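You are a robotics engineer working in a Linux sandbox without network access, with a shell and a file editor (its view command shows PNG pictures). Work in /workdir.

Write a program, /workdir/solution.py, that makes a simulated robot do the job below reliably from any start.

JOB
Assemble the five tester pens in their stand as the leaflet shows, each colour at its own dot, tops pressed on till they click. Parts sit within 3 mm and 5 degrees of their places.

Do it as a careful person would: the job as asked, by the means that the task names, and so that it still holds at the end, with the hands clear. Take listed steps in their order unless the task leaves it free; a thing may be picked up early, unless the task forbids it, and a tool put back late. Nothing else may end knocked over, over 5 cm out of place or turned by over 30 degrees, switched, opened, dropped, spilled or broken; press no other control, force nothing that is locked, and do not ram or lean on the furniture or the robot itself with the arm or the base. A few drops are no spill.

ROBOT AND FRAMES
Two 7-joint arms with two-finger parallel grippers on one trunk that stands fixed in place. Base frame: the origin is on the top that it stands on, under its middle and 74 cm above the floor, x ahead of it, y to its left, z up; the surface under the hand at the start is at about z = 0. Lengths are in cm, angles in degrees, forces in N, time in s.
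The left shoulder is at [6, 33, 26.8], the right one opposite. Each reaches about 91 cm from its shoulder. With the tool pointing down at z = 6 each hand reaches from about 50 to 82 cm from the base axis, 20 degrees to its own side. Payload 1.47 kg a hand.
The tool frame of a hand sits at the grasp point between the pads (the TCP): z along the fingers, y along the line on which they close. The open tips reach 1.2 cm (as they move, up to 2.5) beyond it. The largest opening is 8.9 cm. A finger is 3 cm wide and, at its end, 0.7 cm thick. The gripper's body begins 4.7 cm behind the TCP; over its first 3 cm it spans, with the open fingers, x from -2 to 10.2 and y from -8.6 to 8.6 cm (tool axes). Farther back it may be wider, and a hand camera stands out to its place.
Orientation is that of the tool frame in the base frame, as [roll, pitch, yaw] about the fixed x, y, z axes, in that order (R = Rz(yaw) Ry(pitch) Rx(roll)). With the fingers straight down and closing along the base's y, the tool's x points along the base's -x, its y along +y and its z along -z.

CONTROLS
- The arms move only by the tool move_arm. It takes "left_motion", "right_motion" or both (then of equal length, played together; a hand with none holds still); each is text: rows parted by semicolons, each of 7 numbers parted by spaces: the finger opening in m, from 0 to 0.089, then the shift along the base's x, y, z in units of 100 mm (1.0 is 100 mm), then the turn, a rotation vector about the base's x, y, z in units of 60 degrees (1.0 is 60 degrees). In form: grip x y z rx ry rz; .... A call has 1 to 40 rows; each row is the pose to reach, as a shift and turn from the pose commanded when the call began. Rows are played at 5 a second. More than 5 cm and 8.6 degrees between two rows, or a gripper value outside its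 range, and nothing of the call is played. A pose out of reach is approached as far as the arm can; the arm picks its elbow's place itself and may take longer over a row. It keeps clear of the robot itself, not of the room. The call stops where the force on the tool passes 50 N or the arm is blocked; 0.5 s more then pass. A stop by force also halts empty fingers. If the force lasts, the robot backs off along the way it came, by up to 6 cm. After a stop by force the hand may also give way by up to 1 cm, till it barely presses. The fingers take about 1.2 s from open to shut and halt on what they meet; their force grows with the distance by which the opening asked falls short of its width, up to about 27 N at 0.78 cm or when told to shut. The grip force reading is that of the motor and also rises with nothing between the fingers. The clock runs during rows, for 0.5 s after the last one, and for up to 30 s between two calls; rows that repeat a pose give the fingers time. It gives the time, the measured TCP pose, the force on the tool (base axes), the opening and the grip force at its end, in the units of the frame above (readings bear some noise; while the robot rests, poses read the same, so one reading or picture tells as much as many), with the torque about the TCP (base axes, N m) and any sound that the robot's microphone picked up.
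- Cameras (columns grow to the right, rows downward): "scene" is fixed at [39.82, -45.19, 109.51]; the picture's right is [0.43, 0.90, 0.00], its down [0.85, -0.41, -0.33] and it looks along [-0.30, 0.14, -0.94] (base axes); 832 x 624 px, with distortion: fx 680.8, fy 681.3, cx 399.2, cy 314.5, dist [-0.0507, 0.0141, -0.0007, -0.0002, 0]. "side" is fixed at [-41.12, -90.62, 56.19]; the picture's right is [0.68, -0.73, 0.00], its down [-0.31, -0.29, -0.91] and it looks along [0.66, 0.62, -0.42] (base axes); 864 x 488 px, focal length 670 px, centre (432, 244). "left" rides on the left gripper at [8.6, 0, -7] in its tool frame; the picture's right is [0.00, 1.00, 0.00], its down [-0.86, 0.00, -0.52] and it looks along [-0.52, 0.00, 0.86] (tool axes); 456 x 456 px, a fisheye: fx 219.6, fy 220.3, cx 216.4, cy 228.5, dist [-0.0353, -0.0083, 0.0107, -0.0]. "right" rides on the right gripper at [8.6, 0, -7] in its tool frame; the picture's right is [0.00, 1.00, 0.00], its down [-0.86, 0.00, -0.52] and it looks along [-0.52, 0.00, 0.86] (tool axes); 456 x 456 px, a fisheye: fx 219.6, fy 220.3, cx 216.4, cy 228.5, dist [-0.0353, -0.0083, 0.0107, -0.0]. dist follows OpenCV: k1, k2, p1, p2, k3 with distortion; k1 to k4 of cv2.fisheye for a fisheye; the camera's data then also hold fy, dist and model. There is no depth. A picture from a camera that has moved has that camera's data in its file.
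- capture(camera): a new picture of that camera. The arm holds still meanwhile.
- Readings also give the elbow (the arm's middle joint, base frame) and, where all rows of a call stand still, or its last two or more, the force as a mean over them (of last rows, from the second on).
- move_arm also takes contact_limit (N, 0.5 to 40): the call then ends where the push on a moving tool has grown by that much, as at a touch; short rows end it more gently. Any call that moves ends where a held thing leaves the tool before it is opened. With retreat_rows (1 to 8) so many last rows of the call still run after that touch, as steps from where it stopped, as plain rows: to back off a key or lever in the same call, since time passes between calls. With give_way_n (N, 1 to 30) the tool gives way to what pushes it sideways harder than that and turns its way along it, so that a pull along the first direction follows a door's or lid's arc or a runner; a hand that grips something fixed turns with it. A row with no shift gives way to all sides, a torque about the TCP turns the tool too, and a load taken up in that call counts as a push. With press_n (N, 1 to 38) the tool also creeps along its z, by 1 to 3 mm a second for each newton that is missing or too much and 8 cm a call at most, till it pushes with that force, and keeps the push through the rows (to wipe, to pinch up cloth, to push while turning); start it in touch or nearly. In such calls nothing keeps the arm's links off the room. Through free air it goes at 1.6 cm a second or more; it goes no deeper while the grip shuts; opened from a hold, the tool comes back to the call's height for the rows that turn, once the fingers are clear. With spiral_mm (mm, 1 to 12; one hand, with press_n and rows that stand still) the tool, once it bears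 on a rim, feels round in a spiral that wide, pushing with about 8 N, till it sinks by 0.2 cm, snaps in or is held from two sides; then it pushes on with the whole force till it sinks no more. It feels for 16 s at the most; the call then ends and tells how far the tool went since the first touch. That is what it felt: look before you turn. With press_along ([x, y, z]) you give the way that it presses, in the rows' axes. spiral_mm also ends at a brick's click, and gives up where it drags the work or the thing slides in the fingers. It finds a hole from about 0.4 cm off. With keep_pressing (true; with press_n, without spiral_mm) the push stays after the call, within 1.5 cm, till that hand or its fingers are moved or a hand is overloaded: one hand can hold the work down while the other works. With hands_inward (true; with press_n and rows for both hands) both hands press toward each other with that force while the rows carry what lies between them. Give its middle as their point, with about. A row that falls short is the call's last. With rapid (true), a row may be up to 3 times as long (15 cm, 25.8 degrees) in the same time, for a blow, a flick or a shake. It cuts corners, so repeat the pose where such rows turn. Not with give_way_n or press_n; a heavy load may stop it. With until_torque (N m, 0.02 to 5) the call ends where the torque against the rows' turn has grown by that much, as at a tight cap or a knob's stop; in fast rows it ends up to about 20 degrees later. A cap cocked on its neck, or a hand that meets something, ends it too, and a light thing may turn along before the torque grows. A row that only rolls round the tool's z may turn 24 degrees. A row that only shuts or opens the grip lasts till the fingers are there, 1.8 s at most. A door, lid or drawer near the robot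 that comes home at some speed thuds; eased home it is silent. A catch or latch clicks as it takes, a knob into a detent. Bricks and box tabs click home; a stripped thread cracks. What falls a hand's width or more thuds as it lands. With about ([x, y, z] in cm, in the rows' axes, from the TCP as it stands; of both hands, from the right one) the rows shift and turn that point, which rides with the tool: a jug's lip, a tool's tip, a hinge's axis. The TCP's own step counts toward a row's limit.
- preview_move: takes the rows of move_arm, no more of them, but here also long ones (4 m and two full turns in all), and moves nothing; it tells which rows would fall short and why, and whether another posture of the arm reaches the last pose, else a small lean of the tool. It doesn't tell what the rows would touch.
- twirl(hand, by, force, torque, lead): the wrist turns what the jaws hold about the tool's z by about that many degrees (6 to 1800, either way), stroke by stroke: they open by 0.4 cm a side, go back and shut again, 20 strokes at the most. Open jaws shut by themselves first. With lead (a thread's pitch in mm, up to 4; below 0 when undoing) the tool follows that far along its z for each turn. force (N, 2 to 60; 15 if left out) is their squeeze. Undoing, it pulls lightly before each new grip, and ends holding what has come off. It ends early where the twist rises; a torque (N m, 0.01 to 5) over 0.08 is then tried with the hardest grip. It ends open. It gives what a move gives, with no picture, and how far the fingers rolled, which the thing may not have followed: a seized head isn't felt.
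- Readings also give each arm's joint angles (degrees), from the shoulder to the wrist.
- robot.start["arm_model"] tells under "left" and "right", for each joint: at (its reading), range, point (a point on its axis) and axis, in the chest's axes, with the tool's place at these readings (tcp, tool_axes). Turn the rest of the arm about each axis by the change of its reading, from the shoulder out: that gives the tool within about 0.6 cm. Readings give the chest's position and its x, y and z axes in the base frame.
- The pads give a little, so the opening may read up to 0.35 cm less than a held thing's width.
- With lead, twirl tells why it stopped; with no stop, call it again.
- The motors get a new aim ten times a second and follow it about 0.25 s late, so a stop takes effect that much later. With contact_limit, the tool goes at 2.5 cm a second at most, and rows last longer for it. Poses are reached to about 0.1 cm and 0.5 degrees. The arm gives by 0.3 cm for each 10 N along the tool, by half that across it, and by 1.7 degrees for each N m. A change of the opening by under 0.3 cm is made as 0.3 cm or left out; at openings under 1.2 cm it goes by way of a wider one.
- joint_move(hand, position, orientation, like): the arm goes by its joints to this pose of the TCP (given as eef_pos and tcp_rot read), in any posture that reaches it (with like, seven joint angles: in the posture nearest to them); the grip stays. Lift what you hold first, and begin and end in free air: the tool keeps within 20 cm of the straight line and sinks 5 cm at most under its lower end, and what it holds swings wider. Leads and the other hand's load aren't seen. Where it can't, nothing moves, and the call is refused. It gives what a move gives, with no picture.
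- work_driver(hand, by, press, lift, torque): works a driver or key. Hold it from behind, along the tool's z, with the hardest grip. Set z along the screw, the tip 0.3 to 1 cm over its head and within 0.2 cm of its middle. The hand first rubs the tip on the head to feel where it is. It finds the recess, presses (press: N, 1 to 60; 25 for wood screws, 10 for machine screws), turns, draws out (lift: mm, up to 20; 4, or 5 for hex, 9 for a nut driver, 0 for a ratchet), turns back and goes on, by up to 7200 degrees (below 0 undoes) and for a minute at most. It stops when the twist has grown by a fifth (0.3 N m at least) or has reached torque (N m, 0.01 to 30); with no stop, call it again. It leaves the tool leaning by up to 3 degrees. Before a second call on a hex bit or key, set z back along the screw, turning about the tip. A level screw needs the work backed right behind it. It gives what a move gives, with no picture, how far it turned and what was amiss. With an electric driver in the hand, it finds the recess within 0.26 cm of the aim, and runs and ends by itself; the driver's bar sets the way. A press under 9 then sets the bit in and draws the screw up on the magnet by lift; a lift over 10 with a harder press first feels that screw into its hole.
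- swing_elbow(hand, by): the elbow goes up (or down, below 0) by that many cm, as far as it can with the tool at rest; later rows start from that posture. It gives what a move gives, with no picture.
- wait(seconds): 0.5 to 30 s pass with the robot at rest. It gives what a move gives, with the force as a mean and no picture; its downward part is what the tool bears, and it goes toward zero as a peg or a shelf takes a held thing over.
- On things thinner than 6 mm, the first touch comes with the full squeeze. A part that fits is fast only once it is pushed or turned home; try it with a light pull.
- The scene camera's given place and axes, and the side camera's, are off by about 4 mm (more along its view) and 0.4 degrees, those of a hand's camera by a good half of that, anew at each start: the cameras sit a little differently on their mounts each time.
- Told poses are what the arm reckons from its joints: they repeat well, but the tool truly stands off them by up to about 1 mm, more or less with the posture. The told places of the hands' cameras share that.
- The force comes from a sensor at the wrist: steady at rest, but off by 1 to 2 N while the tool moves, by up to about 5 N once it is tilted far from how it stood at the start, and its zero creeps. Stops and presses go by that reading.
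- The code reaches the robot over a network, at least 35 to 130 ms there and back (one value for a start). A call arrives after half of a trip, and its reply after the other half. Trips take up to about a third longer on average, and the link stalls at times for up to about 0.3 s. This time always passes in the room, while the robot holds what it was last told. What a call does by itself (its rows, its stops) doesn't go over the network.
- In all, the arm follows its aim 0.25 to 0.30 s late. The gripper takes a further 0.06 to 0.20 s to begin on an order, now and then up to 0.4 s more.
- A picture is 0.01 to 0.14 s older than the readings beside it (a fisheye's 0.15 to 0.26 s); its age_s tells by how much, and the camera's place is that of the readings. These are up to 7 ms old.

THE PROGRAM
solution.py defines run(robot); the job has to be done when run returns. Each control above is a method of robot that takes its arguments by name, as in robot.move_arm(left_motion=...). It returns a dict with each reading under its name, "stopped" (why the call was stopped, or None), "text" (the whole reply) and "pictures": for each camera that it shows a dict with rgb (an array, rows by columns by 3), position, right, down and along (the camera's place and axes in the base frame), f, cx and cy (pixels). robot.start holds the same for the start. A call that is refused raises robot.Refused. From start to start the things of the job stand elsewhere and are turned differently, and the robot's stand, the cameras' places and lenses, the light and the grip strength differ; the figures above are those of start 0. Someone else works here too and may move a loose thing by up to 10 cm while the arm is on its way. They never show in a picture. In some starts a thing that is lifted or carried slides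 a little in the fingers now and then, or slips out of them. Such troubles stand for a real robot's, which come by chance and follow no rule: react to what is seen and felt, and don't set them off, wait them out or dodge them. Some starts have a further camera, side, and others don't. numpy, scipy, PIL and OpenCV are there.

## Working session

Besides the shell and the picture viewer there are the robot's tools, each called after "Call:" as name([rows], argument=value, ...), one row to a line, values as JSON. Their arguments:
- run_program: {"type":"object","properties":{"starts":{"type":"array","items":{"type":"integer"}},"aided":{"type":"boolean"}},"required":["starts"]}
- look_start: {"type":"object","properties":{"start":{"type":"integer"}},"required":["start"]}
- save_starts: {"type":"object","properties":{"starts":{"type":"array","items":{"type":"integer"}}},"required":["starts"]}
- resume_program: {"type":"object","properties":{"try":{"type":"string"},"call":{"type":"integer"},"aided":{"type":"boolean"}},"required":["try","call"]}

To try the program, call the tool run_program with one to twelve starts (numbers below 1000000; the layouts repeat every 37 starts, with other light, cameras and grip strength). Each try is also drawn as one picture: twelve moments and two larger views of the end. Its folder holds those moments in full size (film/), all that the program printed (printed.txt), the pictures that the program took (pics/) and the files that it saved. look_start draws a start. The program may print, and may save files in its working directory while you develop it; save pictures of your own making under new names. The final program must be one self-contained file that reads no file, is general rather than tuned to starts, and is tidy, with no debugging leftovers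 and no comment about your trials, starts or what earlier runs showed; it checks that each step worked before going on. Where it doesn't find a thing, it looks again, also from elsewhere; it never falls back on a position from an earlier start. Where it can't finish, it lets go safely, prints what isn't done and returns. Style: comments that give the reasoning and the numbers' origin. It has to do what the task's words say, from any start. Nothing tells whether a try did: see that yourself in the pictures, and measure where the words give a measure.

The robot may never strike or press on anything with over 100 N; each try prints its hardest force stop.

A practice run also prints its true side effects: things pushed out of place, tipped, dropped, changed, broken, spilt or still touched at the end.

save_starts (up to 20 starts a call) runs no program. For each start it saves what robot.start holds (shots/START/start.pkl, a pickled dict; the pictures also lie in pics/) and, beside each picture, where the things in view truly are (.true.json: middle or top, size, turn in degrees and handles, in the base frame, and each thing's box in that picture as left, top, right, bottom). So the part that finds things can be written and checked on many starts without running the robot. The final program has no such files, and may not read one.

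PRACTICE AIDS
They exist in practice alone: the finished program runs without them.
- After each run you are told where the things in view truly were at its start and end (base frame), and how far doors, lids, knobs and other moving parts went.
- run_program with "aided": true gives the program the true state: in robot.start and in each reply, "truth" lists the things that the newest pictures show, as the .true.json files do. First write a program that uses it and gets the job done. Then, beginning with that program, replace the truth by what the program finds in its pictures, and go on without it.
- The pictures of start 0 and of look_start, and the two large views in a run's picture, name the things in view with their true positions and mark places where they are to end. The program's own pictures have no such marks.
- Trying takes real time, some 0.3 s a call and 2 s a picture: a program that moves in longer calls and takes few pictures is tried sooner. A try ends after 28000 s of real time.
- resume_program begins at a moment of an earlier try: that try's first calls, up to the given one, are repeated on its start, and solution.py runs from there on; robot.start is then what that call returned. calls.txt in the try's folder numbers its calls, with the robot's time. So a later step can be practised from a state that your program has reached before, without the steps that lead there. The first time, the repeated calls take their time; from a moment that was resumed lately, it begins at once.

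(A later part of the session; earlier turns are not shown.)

```bash
cd /workdir; cat src/30_motion.py src/40_parts.py src/45_kit.py
```

```text
# ---------------------------------------------------------------- moving

class Trouble(Exception):
    """A step did not work out; the caller may look again and retry."""


class Balls:
    def __init__(self, centres, radii):
        self.centres, self.radii = centres, radii

    def distance(self, points):
        squared = (np.einsum('...i,...i', points, points)[..., None] - 2 * points @ self.centres.T
                   + np.einsum('ki,ki->k', self.centres, self.centres))
        return (np.sqrt(np.maximum(squared, 0)) - self.radii).min(-1)


def apart(a, b):
    """How far postures differ, in degrees weighed by how much of the arm each joint moves."""
    return np.linalg.norm((a - b) * [1.5, 1.5, 1, 1.2, 0.6, 0.6, 0.4], axis=-1)


def passable(a, b, fit):
    return fit(np.linspace(a, b, int(apart(a, b) / 2) + 3)[1:-1]).all()


def join_postures(start, goal, fit, random):
    """A chain of postures with only fit ones between them, or None. Two trees grow from the ends in turn, toward
    each other and toward chance postures ever farther from the straight way."""
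    trees = [[start]], [[goal]]
    for growth in range(160):
        tree, other = trees[growth % 2], trees[1 - growth % 2]
        noise = random.normal(0, min(15 + 2 * growth, 90), (12, 7)) * random.uniform(0.2, 1, (12, 1))
        chance = start + random.uniform(-0.3, 1.3, (12, 1)).clip(0, 1) * (goal - start) + noise
        aims = np.vstack([chain[-1] for chain in other[-6:]] + [chance])
        tips = np.array([chain[-1] for chain in tree])
        nearest = apart(aims[:, None], tips).argmin(1)
        shares = np.minimum(np.arange(2, 50, 2) / (apart(aims, tips[nearest])[:, None] + 1e-9), 1)
        ways = tips[nearest, None] + shares[..., None] * (aims - tips[nearest])[:, None]
        clear = np.cumprod(fit(ways.reshape(-1, 7)).reshape(shares.shape), 1).sum(1)
        for k, met in enumerate(other[-6:]):
            if clear[k] == shares.shape[1] and shares[k, -1] == 1:
                return (tree[nearest[k]] + met[::-1])[::1 - growth % 2 * 2]
        tree += [tree[nearest[k]] + [ways[k, clear[k] - 2]] for k in np.nonzero(clear > 2)[0][::-1]]
    return None


def shortened(chain, fit, random):
    """Cuts the chain's corners wherever that is clear, and then leaves out the postures that aren't needed."""
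    for _ in range(40):
        i, j = np.sort(random.integers(1, len(chain), 2))
        a, b = (chain[k] + random.random() * (chain[k - 1] - chain[k]) for k in (i, j))
        if i < j and passable(a, b, fit):
            chain = chain[:i] + [a, b] + chain[j:]
    kept = [0]
    while kept[-1] < len(chain) - 1:
        kept.append(next(k for k in range(len(chain) - 1, 0, -1)
                         if k == kept[-1] + 1 or passable(chain[kept[-1]], chain[k], fit)))
    return [chain[k] for k in kept]


class Hand:
    """One arm with its gripper and camera. `readings` is shared by both hands; `held` is the part in the fingers,
    in the tool frame."""

    # Resting posture: drawn back over its own foot with the hand 65 cm up, above the other arm's work.
    REST = np.array([15.0, -45.0, 0.0, 105.0, 0.0, 40.0, 0.0])

    def __init__(self, robot, side, readings):
        self.robot, self.side, self.readings = robot, side, readings
        self.arm = Arm(robot.start['arm_model'][side], np.array(robot.start['chest position']))
        self.opening = min(readings[side + '_width'], WIDEST)
        self.held, self.grip, self.other = None, 0, None
        self.mount, self.white = np.zeros(6), np.ones(3)
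        self.random, self.heard = np.random.default_rng(0), ''

    position = property(lambda self: np.array(self.readings[self.side + '_eef_pos']))
    R = property(lambda self: Rotation.from_euler('xyz', self.readings[self.side + '_tcp_rot'], True).as_matrix())
    q = property(lambda self: np.array(self.readings[self.side + '_joint angles']))
    width = property(lambda self: self.readings[self.side + '_width'])
    parked = property(lambda self: np.abs(self.q - self.REST).max() < 12)
    load = property(lambda self: self.held.in_room(self.position, self.R))

    def shape(self):
        """Balls that cover the gripper and what it carries."""
        return np.vstack([hand_balls(max(self.opening, self.width))] + ([self.held.balls()] if self.held else []))

    def as_solid(self, q):
        centres, radii = self.arm.body(q, hand_balls(self.opening))
        return Balls(centres[0], radii)

    def gaps(self, q, on_tool, solids, other_q=None):
        """The least gap to the things around, the mast, the other arm and itself, for each posture. The robot
        halts some way off its own body, so those gaps count as less."""
        centres, radii = self.arm.body(q, on_tool)
        other = self.other.as_solid(self.other.q if other_q is None else other_q)
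        free = np.count_nonzero(self.arm.link <= 1)
        around, body = (clearance(these, centres[:, free:], radii[free:]) for these in (solids, MAST + [other]))
        return np.min([around, body - 1.5, self.arm.own_gap(centres, radii)], 0)

    def shift(self, shift, twist=np.zeros(3), step=2.5, rest=1, **options):
        """Goes straight by `shift` in rows of `step` cm (6 degrees at most) and stands for `rest` rows."""
        count = int(np.clip(np.ceil(max(np.linalg.norm(shift) / step, np.linalg.norm(twist) / 6)), 1, 40 - rest))
        shares = np.minimum(np.arange(1, count + rest + 1) / count, 1)
        rows = '; '.join(' '.join('%.5f' % v for v in [self.opening / 100, *(shift * s / 10), *(twist * s / 60)])
                         for s in shares)
        try:
            reply = self.robot.move_arm(**{self.side + '_motion': rows}, **options)
        except self.robot.Refused as refusal:
            raise Trouble('a move was refused: %s' % refusal)
        self.readings.update(reply)
        self.heard += ' '.join(line for line in reply['text'].splitlines() if line.startswith('heard'))
        return reply

    def reach(self, position, R, **options):
        """A straight move through free air, which has to arrive."""
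        twist = Rotation.from_matrix(R @ self.R.T).as_rotvec(degrees=True)
        reply = self.shift(position - self.position, twist * (np.linalg.norm(twist) > 0.3), **options)
        if reply['stopped'] or np.linalg.norm(self.position - position) > 0.5 or angle_between(self.R, R) > 2.5:
            raise Trouble('the %s hand was stopped short' % self.side)

    def aim(self, point, target):
        """Brings a point of the tool frame to the target. Joint friction leaves each move about 0.05 cm off,
        so smaller errors are not worth a further move."""
        for _ in range(3):
            error = target - self.position - self.R @ point
            if np.linalg.norm(error[:2]) < 0.06 and abs(error[2]) < 0.15:
                break
            self.shift(error * (1 if np.linalg.norm(error) > 0.2 else 0.8), step=1.5)

    def set_opening(self, opening):
        if abs(opening - self.opening) > 0.05:
            self.opening = opening
            self.shift(np.zeros(3), rest=3)

    def look(self):
        """A picture is up to 0.26 s old, so the arm first has to stand still."""
        self.robot.wait(seconds=0.5)
        picture = self.robot.capture(camera=self.side)['pictures'][self.side]
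        return View(picture, gripper_outline(self.position, self.R, self.width), self.mount, self.white)

    def route(self, goal, solids, detour):
        """Postures from here to the goal whose straight joint moves keep 2.2 cm clear, or less near an end that is
        itself closer. They go round singular postures, where the robot refuses joint moves, and straighten the wrist
        only high above everything, as the robot may then swing into another posture than the one asked."""
        ends, shape = np.array([self.q, goal]), self.shape()
        gaps, agility = self.gaps(ends, shape, solids) - 0.3, min(3.5, 0.85 * self.arm.agility(ends).min())
        bend = min(18, 0.85 * np.abs(ends[:, 5]).min())

        def fit(q):
            need, (x, _, z) = np.minimum(2.2, (gaps + 0.02 * apart(q[:, None], ends)).min(1)), self.arm.pose(q)[0].T
            return ((self.gaps(q, shape, solids) > need) & (self.arm.agility(q) > agility) & (self.arm.slack(q) > -0.5)
                    & (x > -15) & ((z > 32) | (np.abs(q[:, 5]) > bend)))

        if not detour and passable(*ends, fit):
            return list(ends)
        chain = join_postures(*ends, fit, self.random)
        if chain is None:
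            raise Trouble('no free way for the %s arm' % self.side)
        return chain if detour else shortened(chain, fit, self.random)

    def travel(self, goal, solids):
        """Moves by the joints along a planned route, in legs so short that the arm takes them straight.
        Where a leg is refused or ends in another posture, a new route with shorter legs is planned from there."""
        for attempt, longest in enumerate((45, 25, 15, 15, 45)):
            nodes = self.route(goal, solids, detour=attempt > 1)
            legs = [a + share * (b - a) for a, b in zip(nodes, nodes[1:]) for share in np.linspace(
                0, 1, 1 + int(np.ceil(np.abs((b - a) * [1, 1, 1, 1, 0.8, 0.8, 0.5]).max() / longest - 0.01)))[1:]]
            if all(self.joint_step(q) for q in legs):
                return
        raise Trouble('the %s arm did not arrive' % self.side)

    def joint_step(self, q):
        position, R = (v[0] for v in self.arm.pose(q))
        try:
            reply = self.robot.joint_move(hand=self.side, position=position.tolist(), like=q.tolist(),
                                          orientation=Rotation.from_matrix(R).as_euler('xyz', True).tolist())
        except self.robot.Refused:
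            return False
        self.readings.update(reply)
        if reply['stopped']:
            raise Trouble('the %s arm was stopped on its way' % self.side)
        return np.abs(self.q - q).max() < 20

    def postures(self, stations, R, on_tool, solids, seeds):
        """Postures for several tool poses, each to be taken through its stations (poses x stations x 3).

        Gives for each pose and seed the posture at the first station and a cost (inf where it won't do).
        Room to the joint limits matters: near one the controller throws the elbow about to get further.
        A wrist bent backward is slow to get into and out of.
        """
        arm, count = self.arm, len(R)
        stations, R = np.repeat(stations, seeds, 0), np.repeat(R, seeds, 0)
        wrist = stations[:, -1] - 25 * R[:, :, 2] - arm.points[0]
        toward = arm.mirror * np.degrees(np.arctan2(wrist[:, 1], wrist[:, 0]))
        q = self.random.normal([0, -10, 0, 125, 0, 60, 0], [30, 20, 0, 15, 60, 35, 110], (len(R), 7))
        q[:, 2] = -q[:, 0]
        q[:, 0] += toward
        q[::seeds] = self.q
        q, cost = np.clip(q, arm.low + 10, arm.high - 10), np.zeros(len(R))
        live = np.arange(len(R))
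        for k in range(stations.shape[1] - 1, -1, -1):
            last = k == stations.shape[1] - 1
            found, reached = arm.solve(stations[live, k], R[live], q[live], 30 if last else 8)
            good = reached & (arm.slack(found) > 4) & (last | (np.abs(found - q[live]).max(1) < 35))
            live, found = live[good], found[good]
            if not len(live):
                break
            gap, agility = self.gaps(found, on_tool, solids, self.REST), arm.agility(found)
            strain = (np.maximum(0, 1 - arm.slack(found) / 25) ** 2 * 3 + np.maximum(0, 1 - gap / 5) ** 2 * 3
                      + np.maximum(0, 1 - agility / 8) ** 2 * 3 + np.maximum(0, np.abs(found[:, 1]) - 60) / 60
                      + 0.7 * (found[:, 5] < 0))
            q[live], cost[live] = found, np.maximum(cost[live], strain)
            live = live[(gap > 0.8) & (agility > 3)]
            if not len(live):
                break
        result = np.full(len(R), np.inf)
        result[live] = cost[live]
        return q.reshape(count, seeds, 7), result.reshape(count, seeds)
# ---------------------------------------------------------------- the parts

COLOURS = ('black', 'blue', 'red', 'green', 'orange')
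# Each part as cylinders (from, to, radius) along its axis, counted from the end that points down in the pen.
# The last one is white or clear, the others have the pen's colour. All sizes are measured in rectified pictures.
SHAPES = {'barrel': ((0, 1.0, 0.35), (1.0, 2.0, 0.48), (2.0, 5.7, 0.62), (5.7, 11.8, 0.58)),
          'refill': ((0.6, 9.0, 0.23), (9.0, 10.5, 0.3)),
          'top': ((0, 0.8, 0.4), (0.8, 2.8, 0.65), (2.8, 3.6, 0.43))}


class Part:
    def __init__(self, kind, colour, tip, axis):
        self.kind, self.colour, self.tip, self.axis = kind, colour, np.asarray(tip, float), unit(axis)
        self.length, self.radius = SHAPES[kind][-1][1], max(r for _, _, r in SHAPES[kind])

    key = property(lambda self: (self.kind, self.colour))
    name = property(lambda self: '%s %s' % (self.colour, self.kind))
    centre = property(lambda self: self.at(self.length / 2))
    upright = property(lambda self: self.axis[2] > 0.9)

    def at(self, along):
        return self.tip + np.multiply.outer(along, self.axis)

    def placed(self, tip, axis):
        return Part(self.kind, self.colour, tip, axis)

    def in_tool(self, position, R):
        return self.placed((self.tip - position) @ R, self.axis @ R)

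    def in_room(self, position, R):
        return self.placed(position + R @ self.tip, R @ self.axis)

    def moved(self, change, pivot, axes=np.eye(3)):
        """Shifted, and turned about the pivot, by six figures (cm and degrees) in the given axes."""
        R = Rotation.from_rotvec(axes @ change[3:], degrees=True).as_matrix()
        return self.placed(pivot + R @ (self.tip - pivot) + axes @ change[:3], R @ self.axis)

    def solids(self):
        return [Rod(self.at(a), self.at(b), r) for a, b, r in SHAPES[self.kind]]

    def outline(self):
        """Points round a lying part as it is seen from above, counted from its middle."""
        aside = unit(np.cross(UP, self.axis))
        return np.array([self.at(s) + k * r * aside for a, b, r in SHAPES[self.kind] for s in np.linspace(a, b, 5)
                         for k in (-1, 1)]) - self.centre

    def balls(self):
        along = np.linspace(0.3, self.length - 0.3, int(self.length) + 2)
        return np.column_stack([self.at(along), np.full(len(along), self.radius + 0.1)])
# ---------------------------------------------------------------- the kit

# The stand, from the middle of its top: five holes and, 2.8 cm beside them, five coloured dots.
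ROW = np.arange(2, -3, -1) * 4.2
HOLES, DOTS = (np.array([(x, y, 0) for y in ROW]) for x in (0.8, -2.0))
DISCS, DISC_RADIUS = np.vstack([HOLES, DOTS]), 0.67
STAND = np.array([7.0, 23.0, 5.0])
# The board, from the middle of its top, with the wooden pieces on it (middle, size): the tops' rack, the refills'
# block and the barrels' two rails.
BOARD = np.array([18.0, 77.0, 0.9])
WOOD = (((-4.25, -26, 0.8), (3.5, 21, 1.6)), ((3.75, -26, 2.1), (3.5, 21, 4.2)),
        ((-3.0, 26, 0.8), (1.2, 21, 1.6)), ((3.5, 26, 0.8), (1.2, 21, 1.6)))
# Where the middle one of five parts is kept on the board: its tip and its axis.
KEPT = {'barrel': ((-5.8, 26, 1.8), (1, 0, 0)), 'refill': ((3.75, -26, 0.4), UP), 'top': ((-4.25, -26, 0.8), UP)}
# Height over the stand's top of each fitted part's tip, and of the rim that it goes through.
SEAT = {'barrel': -4.4, 'refill': -4.3, 'top': 6.6}
RIM = {'barrel': 0.0, 'refill': 7.4, 'top': 7.4}


class Surroundings:
    """What may stand around the free zones: nothing steeper than 2 in 1, nor higher than the leaflet (27 cm)."""

    def __init__(self, *zones):
        self.zones = [Rod([6, y, -200], [6, y, 200], 16) for y in (-33, 33)] + list(zones)

    def outside(self, points):
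        return np.min([zone.distance(points) for zone in self.zones], 0)

    def distance(self, points):
        return np.maximum(points[..., 2] - 27, (points[..., 2] - 2 * self.outside(points)) / np.sqrt(5))

    def admit(self, point):
        """Where a part is seen lying in the open, there is room for the fingers too."""
        if self.outside(point) > -3:
            self.zones.append(Rod(point - 200 * UP, point + 200 * UP, 4))


def wall(direction, distance):
    """Everything beyond that distance along a level direction."""
    return Box(np.multiply(direction, distance + 100), tool_axes(UP, direction), [200, 600, 600])


def room_around(board):
    """The arms stay low only over the board and toward the robot, as the leaflet stands 1.5 cm behind it and other
    work beside it. They also keep from the wall behind the table, and go 25 cm beyond its left end at the most."""
    x, y, _ = board.origin
    return [Surroundings(board.box([-39.7, 0, 0], [100, 99, 400])), wall([1, 0, 0], x + 36), wall([0, 1, 0], y + 85)]


class Kit:
    """Where the board and the stand are. `order` names the colour of each dot."""

    def __init__(self, board, stand, order):
        self.board, self.stand, self.order = board, stand, order

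    table = property(lambda self: Box((self.board.origin[2] - BOARD[2] - 5) * UP, np.eye(3), [400, 400, 10]))
    plate = property(lambda self: self.board.box(-BOARD[2] / 2 * UP, BOARD))
    holder = property(lambda self: self.stand.box(-STAND[2] / 2 * UP, STAND))
    wood = property(lambda self: [self.board.box(*piece) for piece in WOOD])
    walls = property(lambda self: [self.holder] + self.wood)
    solids = property(lambda self: [self.table, self.plate] + self.walls)

    def hole(self, colour):
        return self.stand.at(HOLES[self.order.index(colour)])

    def fitted(self, kind, colour):
        return Part(kind, colour, self.hole(colour) + SEAT[kind] * UP, UP)

    def slots(self, kind, colour):
        tip, axis = KEPT[kind]
        return [Part(kind, colour, self.board.at(np.add(tip, [0, y, 0])), self.board.axes @ axis) for y in ROW]

    def spots(self):
        """Flat places to lay a part on: on the table at the board's ends and on the robot's side, and between the
        emptied rails."""
        ends = (-11, 42.5), (-3, 42.5), (1, 46.5), (5, 42.5)
        spots = self.board.at(np.array([(x, side * y, 0) for x, y in ends for side in (-1, 1)]
                                       + [(-13.5, y, 0) for y in range(-32, 33, 16)] + [(0.25, 22, 0), (0.25, 30, 0)]))
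        return spots[clearance(FEET + MAST, spots[:, None], 0) > 8]

    def floor(self, points):
        """The height of what a lying part rests on at these points; on the rails that is their notches."""
        height = np.full(points.shape[:-1], self.board.origin[2] - BOARD[2])
        for box, notch in zip([self.plate] + self.walls, (0, 0, 0, 0, 0.4, 0.4)):
            over = (np.abs((points - box.centre) @ box.axes) < box.half)[..., :2].all(-1)
            height = np.where(over, np.maximum(height, box.centre[2] + box.half[2] - notch), height)
        return height

    def on_end(self, part):
        """Whether the part stands about on the board or the table, rather than in a hole or on a pen."""
        return part.upright and abs(part.tip[2] - self.floor(part.tip)) < 0.2

    def loose(self, part):
        return not part.upright or self.on_end(part)

    def lying(self, kind, colour, middle, yaw):
        """The part as it comes to rest there: at the slope that brings its middle lowest."""
        part = Part(kind, colour, middle, heading(yaw))
        along, radius = np.array([(s, r) for a, b, r in SHAPES[kind] for s in np.linspace(a + 0.15, b - 0.15, 7)]).T
        along -= part.length / 2
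        slopes = np.radians(np.arange(-30, 31))[:, None]
        # A step too high to lean on is a wall, and the part's end only seems to be over it.
        floor, level = self.floor(part.at(along)), self.floor(part.tip)
        floor[floor > level + 0.3 * part.length] = level
        heights = (floor + radius * np.cos(slopes) - along * np.sin(slopes)).max(1)
        best = np.argmin(heights + 0.02 * np.abs(slopes[:, 0]))
        axis = part.axis * np.cos(slopes[best]) + UP * np.sin(slopes[best])
        return part.placed([*middle[:2], heights[best]] - axis * part.length / 2, axis)
```

```bash
cd /workdir; cat src/70_bench.py; cat t14.py
```

```text
# ---------------------------------------------------------------- knowing where things are

# Until the kit is found the arms keep high, and within the room that they start in.
UNSEEN_ROOM = [Surroundings(), wall([1, 0, 0], 55), wall([0, 1, 0], 62)]
# Places along the board over which the right and the left hand look.
BOARD_ENDS = (-17, -27, -38), (21, 31)
PARTS = list(itertools.product(SHAPES, COLOURS))


def pen(colour):
    return [(kind, colour) for kind in SHAPES]


class Bench:
    """The kit and the parts as last seen, and the looking that keeps them up to date. Parts go by (kind, colour).
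    `unsure` are those to look at closely before reaching for them, `upright` the pens that were stood straight,
    and `doubtful` says that the whole board needs another look."""

    def __init__(self, robot):
        readings = dict(robot.start)
        self.hands = left, right = [Hand(robot, side, readings) for side in ('left', 'right')]
        left.other, right.other = right, left
        self.kit, self.room, self.stand_on_board, self.doubtful = None, UNSEEN_ROOM, None, False
        self.board_home, self.parts, self.last_seen, self.setbacks = None, {}, {}, collections.Counter()
        self.fitted, self.unsure, self.upright = set(), set(), set()

    def things(self, *but):
        """What stands on the board and the table, without the given parts."""
        return self.kit.walls + [solid for key, part in self.parts.items() if key not in but for solid in part.solids()]

    def unseen_refills(self):
        """Refills stand 11 cm high. While one is not accounted for, each slot that seems empty may hold it."""
        known = [part.centre for part in [*self.parts.values(), *(hand.load for hand in self.hands if hand.held)]
                 if part.kind == 'refill']
        slots = self.kit.slots('refill', None) if len(known) < len(COLOURS) else []
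        return [solid for slot in slots if all(np.linalg.norm(slot.centre - centre) > 2 for centre in known)
                for solid in slot.solids()]

    def obstacles(self, *but):
        if not self.kit:
            return self.room
        return self.room + [self.kit.table, self.kit.plate] + self.things(*but) + self.unseen_refills()

    def around(self, part, *but):
        """The obstacles for fingers at this part. What it lies on counts as 0.35 cm lower, as that height is well
        known and the fingertips have to come close to it."""
        floor = 0 if part.upright else part.centre[2] - part.radius + 0.2
        return [Box(solid.centre - 0.35 * UP, solid.axes, 2 * solid.half)
                if isinstance(solid, Box) and solid.centre[2] + solid.half[2] < floor else solid
                for solid in self.obstacles(*but)]

    def loose_near(self, point, reach):
        return [key for key, part in self.parts.items()
                if self.kit.loose(part) and np.linalg.norm((part.centre - point)[:2]) < reach]

    def go(self, hand, q):
        """One arm works at a time, while the other rests."""
        if not hand.other.parked:
            hand.other.travel(Hand.REST, self.obstacles())
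        hand.travel(q, self.obstacles())

    def look_at(self, points, distance, direction=-UP, hands=None, unlike=()):
        """A view of the points along about that direction, if possible with the hand that is at work and with the
        tool turned unlike the given orientations. They show clear of the fingers, above the picture's middle."""
        points, sight = np.atleast_2d(points), tool_axes([-0.3, 0, 0.95], [1, 0, 0])
        swerves = [np.zeros(3)], [0.35 * heading(a) for a in range(0, 360, 90)]
        for hand, swerve in itertools.product(hands or sorted(self.hands, key=lambda hand: hand.parked), swerves):
            directions = np.repeat(unit(unit(direction) + swerve), 24, 0)
            R = np.array([tool_axes(d, heading(15 * k) + 1e-3 * UP) @ sight.T for k, d in enumerate(directions)])
            eyes = points.mean(0) - distance * directions
            q, cost = hand.postures((eyes - R @ CAMERA_PLACE)[:, None], R, hand.shape() + [0, 0, 0, 1.5],
                                    self.obstacles(), 8)
            hidden = np.array([sum(solid.hides(points, eye).sum() for solid in self.kit.walls) if self.kit else 0
                               for eye in eyes])
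            novelty = np.array([min([90] + [angle_between(r, u) for u in unlike]) for r in R])
            cost = cost + np.linalg.norm(q - hand.q, axis=-1) / 150 + (hidden - novelty / 30)[:, None]
            if np.isfinite(cost.min()):
                self.go(hand, q[np.unravel_index(cost.argmin(), cost.shape)])
                return [hand.look()]
        return []

    def look_along(self, places):
        return [view for y in places for view in self.look_at(self.kit.board.at(np.array([-0.5, y, 0])), 24)]

    def find_kit(self, hand):
        views = []
        for x, y in ((28, -14), (28, 4), (20, -26), (20, 14), (36, -6)):
            views += self.look_at(np.array([x, y, 0]), 44, hands=[hand])
            stand = len(views) > 1 and find_stand(views, [28, -5, BOARD[2] + STAND[2]], 28)
            if stand:
                hand.white = stand_white(views, stand)
                board = find_board([view.retuned(hand.mount, hand.white) for view in views], stand)
                if board:
                    self.kit, self.room = Kit(board, stand, None), room_around(board)
                    return
        raise Trouble('the stand and its board are not to be seen')

    def tune(self, hand):
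        """Calibrates the hand's camera on the stand, from above and from both ends with the tool turned each time."""
        views, turns = [], []
        for direction in ([0, 0, -1], [0, 0.6, -1], [0, -0.6, -1], [0, 0, -1], [0.4, 0.3, -1], [-0.4, -0.3, -1]):
            views += self.look_at(self.kit.stand.origin + 0.1 * UP, 20, direction, [hand], turns)
            turns.append(hand.R)
            found = len(views) >= 4 and calibrate(views, self.kit.stand)
            if found:
                hand.mount, self.kit.stand = found
                hand.white = stand_white(views, self.kit.stand)
                return [view.retuned(hand.mount, hand.white) for view in views]
        raise Trouble('the %s camera could not be calibrated' % hand.side)

    def survey(self):
        self.kit, self.room, self.parts = None, UNSEEN_ROOM, {}
        for hand in self.hands:
            if hand.position[2] < 33:
                hand.shift((33 - hand.position[2]) * UP)
        self.find_kit(self.hands[1])
        above, views, heights = [], [], []
        for hand, end in zip(self.hands[::-1], BOARD_ENDS):
            above += self.tune(hand)
            heights.append(self.kit.stand.origin[2])
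            views += self.look_along(end)
        self.kit.board.origin[2] = np.mean(heights) - STAND[2]
        self.kit.order = [COLOURS[k] for k in dot_colours(above, self.kit.stand).argmax(1)]
        support, self.kit = best_board(views + above, self.kit, [self.kit.board])
        if len(set(self.kit.order)) < 5 or support < 200:
            raise Trouble('the kit does not look as the leaflet shows it')
        self.board_home, self.stand_on_board = self.kit.board.origin, self.kit.stand
        self.room = room_around(self.kit.board)
        self.update(views, PARTS)

    def review(self):
        """Looks over the whole board again. It slides at a push of some 5 N, and takes the stand along."""
        self.find_stand_again()
        views = self.look_along(BOARD_ENDS[1][::-1] + (0,) + BOARD_ENDS[0])
        board, before = self.kit.board, self.stand_on_board
        swing = self.kit.stand.yaw - before.yaw
        origin = self.kit.stand.origin + turn(UP, swing) @ (board.origin - before.origin)
        self.kit = best_board(views, self.kit, [board, Place(origin, board.yaw + swing)])[1]
        self.update(views, [key for key in PARTS if key not in self.fitted])
        self.stand_on_board, self.doubtful = self.kit.stand, False

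    def update(self, views, keys, least=FOUND):
        """Looks for these parts where they were, then in their slots, then anywhere in view. The best matches
        claim their places first, and an unsure part claims none; only a sure match may lie across parts of other
        colours. A top on end never makes a sure match. A part is forgotten when its place shows bare."""
        aside = self.unsure.union(keys) - self.fitted
        solids, found = self.things(*aside), []
        claims = [part for key, part in self.parts.items() if key not in aside]

        def fits(guesses):
            return [settle(views, part, self.kit, solids) for part in guesses
                    if (likeness(views, part, solids) or 0) > 0.15]

        for key in keys:
            before = self.parts.get(key)
            if not views or before and likeness(views, before, solids) is None:
                continue
            if before:
                self.last_seen[key] = self.parts.pop(key).centre
            own = fits([before] if before else [])
            for guess in (lambda: self.kit.slots(*key), lambda: lying_guesses(views, *key, self.kit)):
                if not any(score > (SURELY_FOUND if self.kit.loose(part) else FOUND) for score, part in own):
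                    own += fits(guess())
            found += own
        for score, part in sorted(found, key=lambda match: -match[0]):
            spine = part.at(np.linspace(0.2, 0.8, 7) * part.length)
            taken = [solid for other in claims if score < SURELY_FOUND or other.colour == part.colour
                     for solid in other.solids()]
            free = clearance(taken + ([] if part.upright else self.kit.walls), spine, 0) > 0
            if score > (FOUND if self.kit.on_end(part) else least) and free and part.key not in self.parts:
                self.parts[part.key] = part
                claims.append(part)
                self.room[0].admit(part.centre)
                if part.kind == 'top' and self.kit.loose(part):
                    self.unsure.add(part.key)

    def search(self, key):
        """Looks where the part was last and then all along the board and the table before it, from above and from
        both sides. Short of a sure match, the best one of all views is taken. A part that was lost right over its
        own opening may have dropped into that; as a barrel or a top is checked there later, that is tried first."""
        if self.find_stand_again():
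            raise Trouble('the stand has moved')
        board, views = self.kit.board, []
        near = self.last_seen.get(key, board.at(np.array(KEPT[key[0]][0]))) * [1, 1, 0]
        for lean, rows in ((0, (0, -14)), (0.5, (0,)), (-0.4, (0,))):
            spots = [board.at(np.array([x, y, 0])) for x in rows for y in range(-42, 43, 14)]
            for spot in sorted([near] + spots, key=lambda spot: np.linalg.norm(spot - near)):
                views += self.look_at(spot + 6 * lean * board.axes[:, 0], 26, lean * board.axes[:, 0] - UP)
                self.update(views[-1:], [key], SURELY_FOUND)
                if key in self.parts:
                    return
        over_opening = np.hypot(*(near - self.kit.hole(key[1]))[:2]) < 1
        self.update(views, [key], SURELY_FOUND if over_opening and key[0] != 'refill' else FOUND)
        if key in self.parts:
            return
        if over_opening:
            self.parts[key] = self.kit.fitted(*key)
            self.fitted.add(key)
        else:
            # The board may be placed wrong. A whole search takes minutes, so it counts as three setbacks.
            self.doubtful = True
            self.setbacks[key] += 2
        raise Trouble('the %s %s is not to be seen' % key[::-1])

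    def inspect(self, key):
        """Makes sure of a part's place, and after a setback also of how high it lies. Which way round a top lies
        shows reliably only from about 18 cm."""
        for _ in range(3):
            if key not in self.parts:
                self.search(key)
                if self.kit.on_end(self.parts[key]):
                    # It shows from few directions, and the place found is good enough to push it over.
                    break
            part = self.parts[key]
            spine = part.at(np.array([0.1, 0.5, 0.9]) * part.length)
            distance, direction = (24, 0.4 * self.kit.board.axes[:, 1] - UP) if part.upright else (18, -UP)
            self.update(self.look_at(spine, distance, direction), [key])
            seen = self.parts.get(key)
            if seen and seen.upright == part.upright and np.linalg.norm(seen.centre - part.centre) < 3:
                if self.setbacks[key] >= 1 and not seen.upright:
                    self.inspect_height(key)
                break
        else:
            raise Trouble('the %s %s does not show plainly' % key[::-1])
        self.unsure.discard(key)

    def inspect_height(self, key):
        part = self.parts[key]
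        spine, aside = part.at(np.array([0.1, 0.5, 0.9]) * part.length), unit(np.cross(UP, part.axis))
        views = self.look_at(spine, 20, 0.5 * aside - UP) + self.look_at(spine, 20, -0.5 * aside - UP)
        if len(views) == 2:
            self.parts[key] = propped(views, part, self.things(key))

    def glance(self, hand, part):
        """The part's exact place as seen from just above it, where the arm's own errors cancel out; None if the
        picture says that it is gone. A thin or standing part scores low from so near."""
        views, solids = [hand.look()], self.things(part.key)
        seen = fit_part(views, part, solids, (0.12, 0.12, 0, 0, 0, 0) if part.upright else (0.2, 0.2, 0, 0, 0, 3))
        score = likeness(views, seen, solids)
        if score is None:
            return part
        there = score > (0.18 if part.upright or part.kind == 'refill' else 0.42)
        return seen if there and np.linalg.norm(seen.centre - part.centre) < 0.6 else None

    def pen_views(self):
        """Views of the pens from the dots' side and from both ends. Each is set right by the stand that it shows,
        which takes out the arm's own errors."""
        views, known = [], self.kit.stand
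        for direction in ([0.7, 0, -1], [0.2, -0.45, -1], [0.2, 0.45, -1]):
            for view in self.look_at(known.origin + 5 * UP, 21, known.axes @ direction):
                stand = self.stand_in(view)
                if self.unmoved(stand):
                    swing = known.axes @ stand.axes.T
                    view.place, view.axes = known.origin + swing @ (view.place - stand.origin), swing @ view.axes
                    views.append(view)
        return views

    def off_seat(self, key, views):
        """How far a fitted part shows off its seat, or None where it doesn't show there."""
        seat, solids = self.kit.fitted(*key), self.things(*pen(key[1]))
        fits = [fit_part(views, seat.placed(seat.tip + rise * UP, UP), solids, (0.3, 0.3, 0.3, 0, 0, 0))
                for rise in (0, 1.2, 2.4)]
        scores = [likeness(views, fit, solids) or 0 for fit in fits]
        return fits[np.argmax(scores)].tip - seat.tip if max(scores) > 0.4 else None

    def stand_in(self, view):
        solids = self.things()[1:] + [solid for hand in self.hands if hand.held for solid in hand.load.solids()]
        return locate_stand(view, self.kit, self.kit.stand, solids)

    def unmoved(self, stand):
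        """Places found by one arm differ by up to 0.25 cm from posture to posture."""
        return stand and np.linalg.norm(stand.at(HOLES) - self.kit.stand.at(HOLES), axis=1).max() < 0.35

    def find_stand_again(self, hands=None):
        """Whether the stand has moved. Its place stays as it is if a view bears it out, else is the mean of three."""
        before, found = self.kit.stand, []
        for direction in ([0.3, 0, -1], [0.3, 0.5, -1], [0.3, -0.5, -1], [0, 0, -1], [0, 0.5, -1], [0, -0.5, -1]):
            for view in self.look_at(before.origin + 0.1 * UP, 26, before.axes @ direction, hands):
                stand = self.stand_in(view) or locate_stand(view, self.kit, find_stand([view], before.origin, 12), ())
                if self.unmoved(stand):
                    return False
                found += [stand] if stand else []
            if len(found) == 3:
                break
        if not found:
            raise Trouble('the stand is not to be seen')
        self.kit.stand = Place(np.mean([stand.origin for stand in found], 0),
                               bearing(sum(stand.axes[:, 0] for stand in found)))
        self.parts.update({key: self.kit.fitted(*key) for key in self.fitted})
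        self.doubtful, self.upright = True, set()
        return True
from tw import *
def mkjob(i,flip=1):
    Sx,Sy,fix,parts=world(i)
    job=Job(Fake(i));job.kit=kit=Kit(Place([Sx+1,Sy,.9],0),Place([Sx,Sy,5.9],0),list(COLOURS));job.room=room_around(kit.board);job.board_home=kit.board.origin
    for h in job.hands: h.readings[h.side+'_joint angles']=Hand.REST.copy()
    job.hands[1].readings['right_joint angles']=Hand.REST+[0,20,0,0,0,0,0]
    for c in COLOURS:
        for k in ('barrel','refill'): job.parts[k,c]=kit.fitted(k,c);job.fitted.add((k,c))
        p=parts['top',c]
        job.parts['top',c]=p if p.upright else kit.lying('top',c,p.centre,bearing(p.axis*flip))
    return job
WAY=[0]
def dry(job):
    log=[]
    def push(option,way,force):
        WAY[0]=way
        log.append('%s %.0f,%.0f c%.1f'%(option.hand.side[0],*way[:2],option.cost));return np.linalg.norm(way)
    job.push=push;return log
if __name__=='__main__':
  for i in [int(a) for a in sys.argv[2:]] or range(int(sys.argv[1]),37,2):
    job=mkjob(i);out=[];t=time.time();log=dry(job);job.upright=set(COLOURS)
    def mk(f,tag):
        def g(k,bound):
            p=job.parts[k]
            r=(tag=='S' or not p.upright) and (job.prospects.clear() or job.plan(p,f(p),job.on_to_stand if tag=='S' else job.on_to_spot,bound))
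            if r:
                if not p.upright and (tag=='L' or k not in job.laid_out): out.append('%s:%s%s%s%.1f/%.0f'%(k[1][:3],tag,'e' if r.hold.width>3 else '','<' if r.hand.side=='left' else '',r.hold.cost,r.effort))
                if tag=='S': job.parts[k]=job.kit.fitted(*k);job.fitted.add(k)
                else: job.laid_out.add(k);e=job.placing(r.hand,r.hold.held,r.hold.R,r.hold.width);job.parts[k]=e.hold.part;out[-1]+='>%.0f'%e.cost
            return bool(r)
        return g
    job.fit,job.move_out=mk(square_holds,'S'),mk(loose_holds,'L')
    for n in range(20):
        job.confirmed=set(job.fitted);todo=job.pending();job.unsure=set()
        if not todo: break
        for step,k in job.steps(todo):
            m=len(log)
            if step(k): break
        else: break
        if len(log)>m:
            out.append('[%s %s %s]'%('SLIDE' if job.doubtful else 'sweep',k[1][:3],log[-1]))
        if job.doubtful:
            job.doubtful=False;d=WAY[0]*(1-.6/np.linalg.norm(WAY[0]));B=job.kit.board;piv=B.at(np.array([0,48,0]));d=d*.88
            a=np.degrees(d[0]/74);T=turn(UP,a);d=d*[0,1,0]
            mv=lambda p:piv+T@(p-piv)+d
            job.kit.board=Place(mv(B.origin),B.yaw+a);job.kit.stand=Place(mv(job.kit.stand.origin),job.kit.stand.yaw+a)
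            job.parts={b:p.placed(mv(p.tip),p.axis) if p.upright else job.kit.lying(*b,mv(p.centre),bearing(T@p.axis)) for b,p in job.parts.items()}
    print(i,*out,'STUCK' if todo else '',*[k[1] for k in todo],'%.0fs'%(time.time()-t),flush=True)
```

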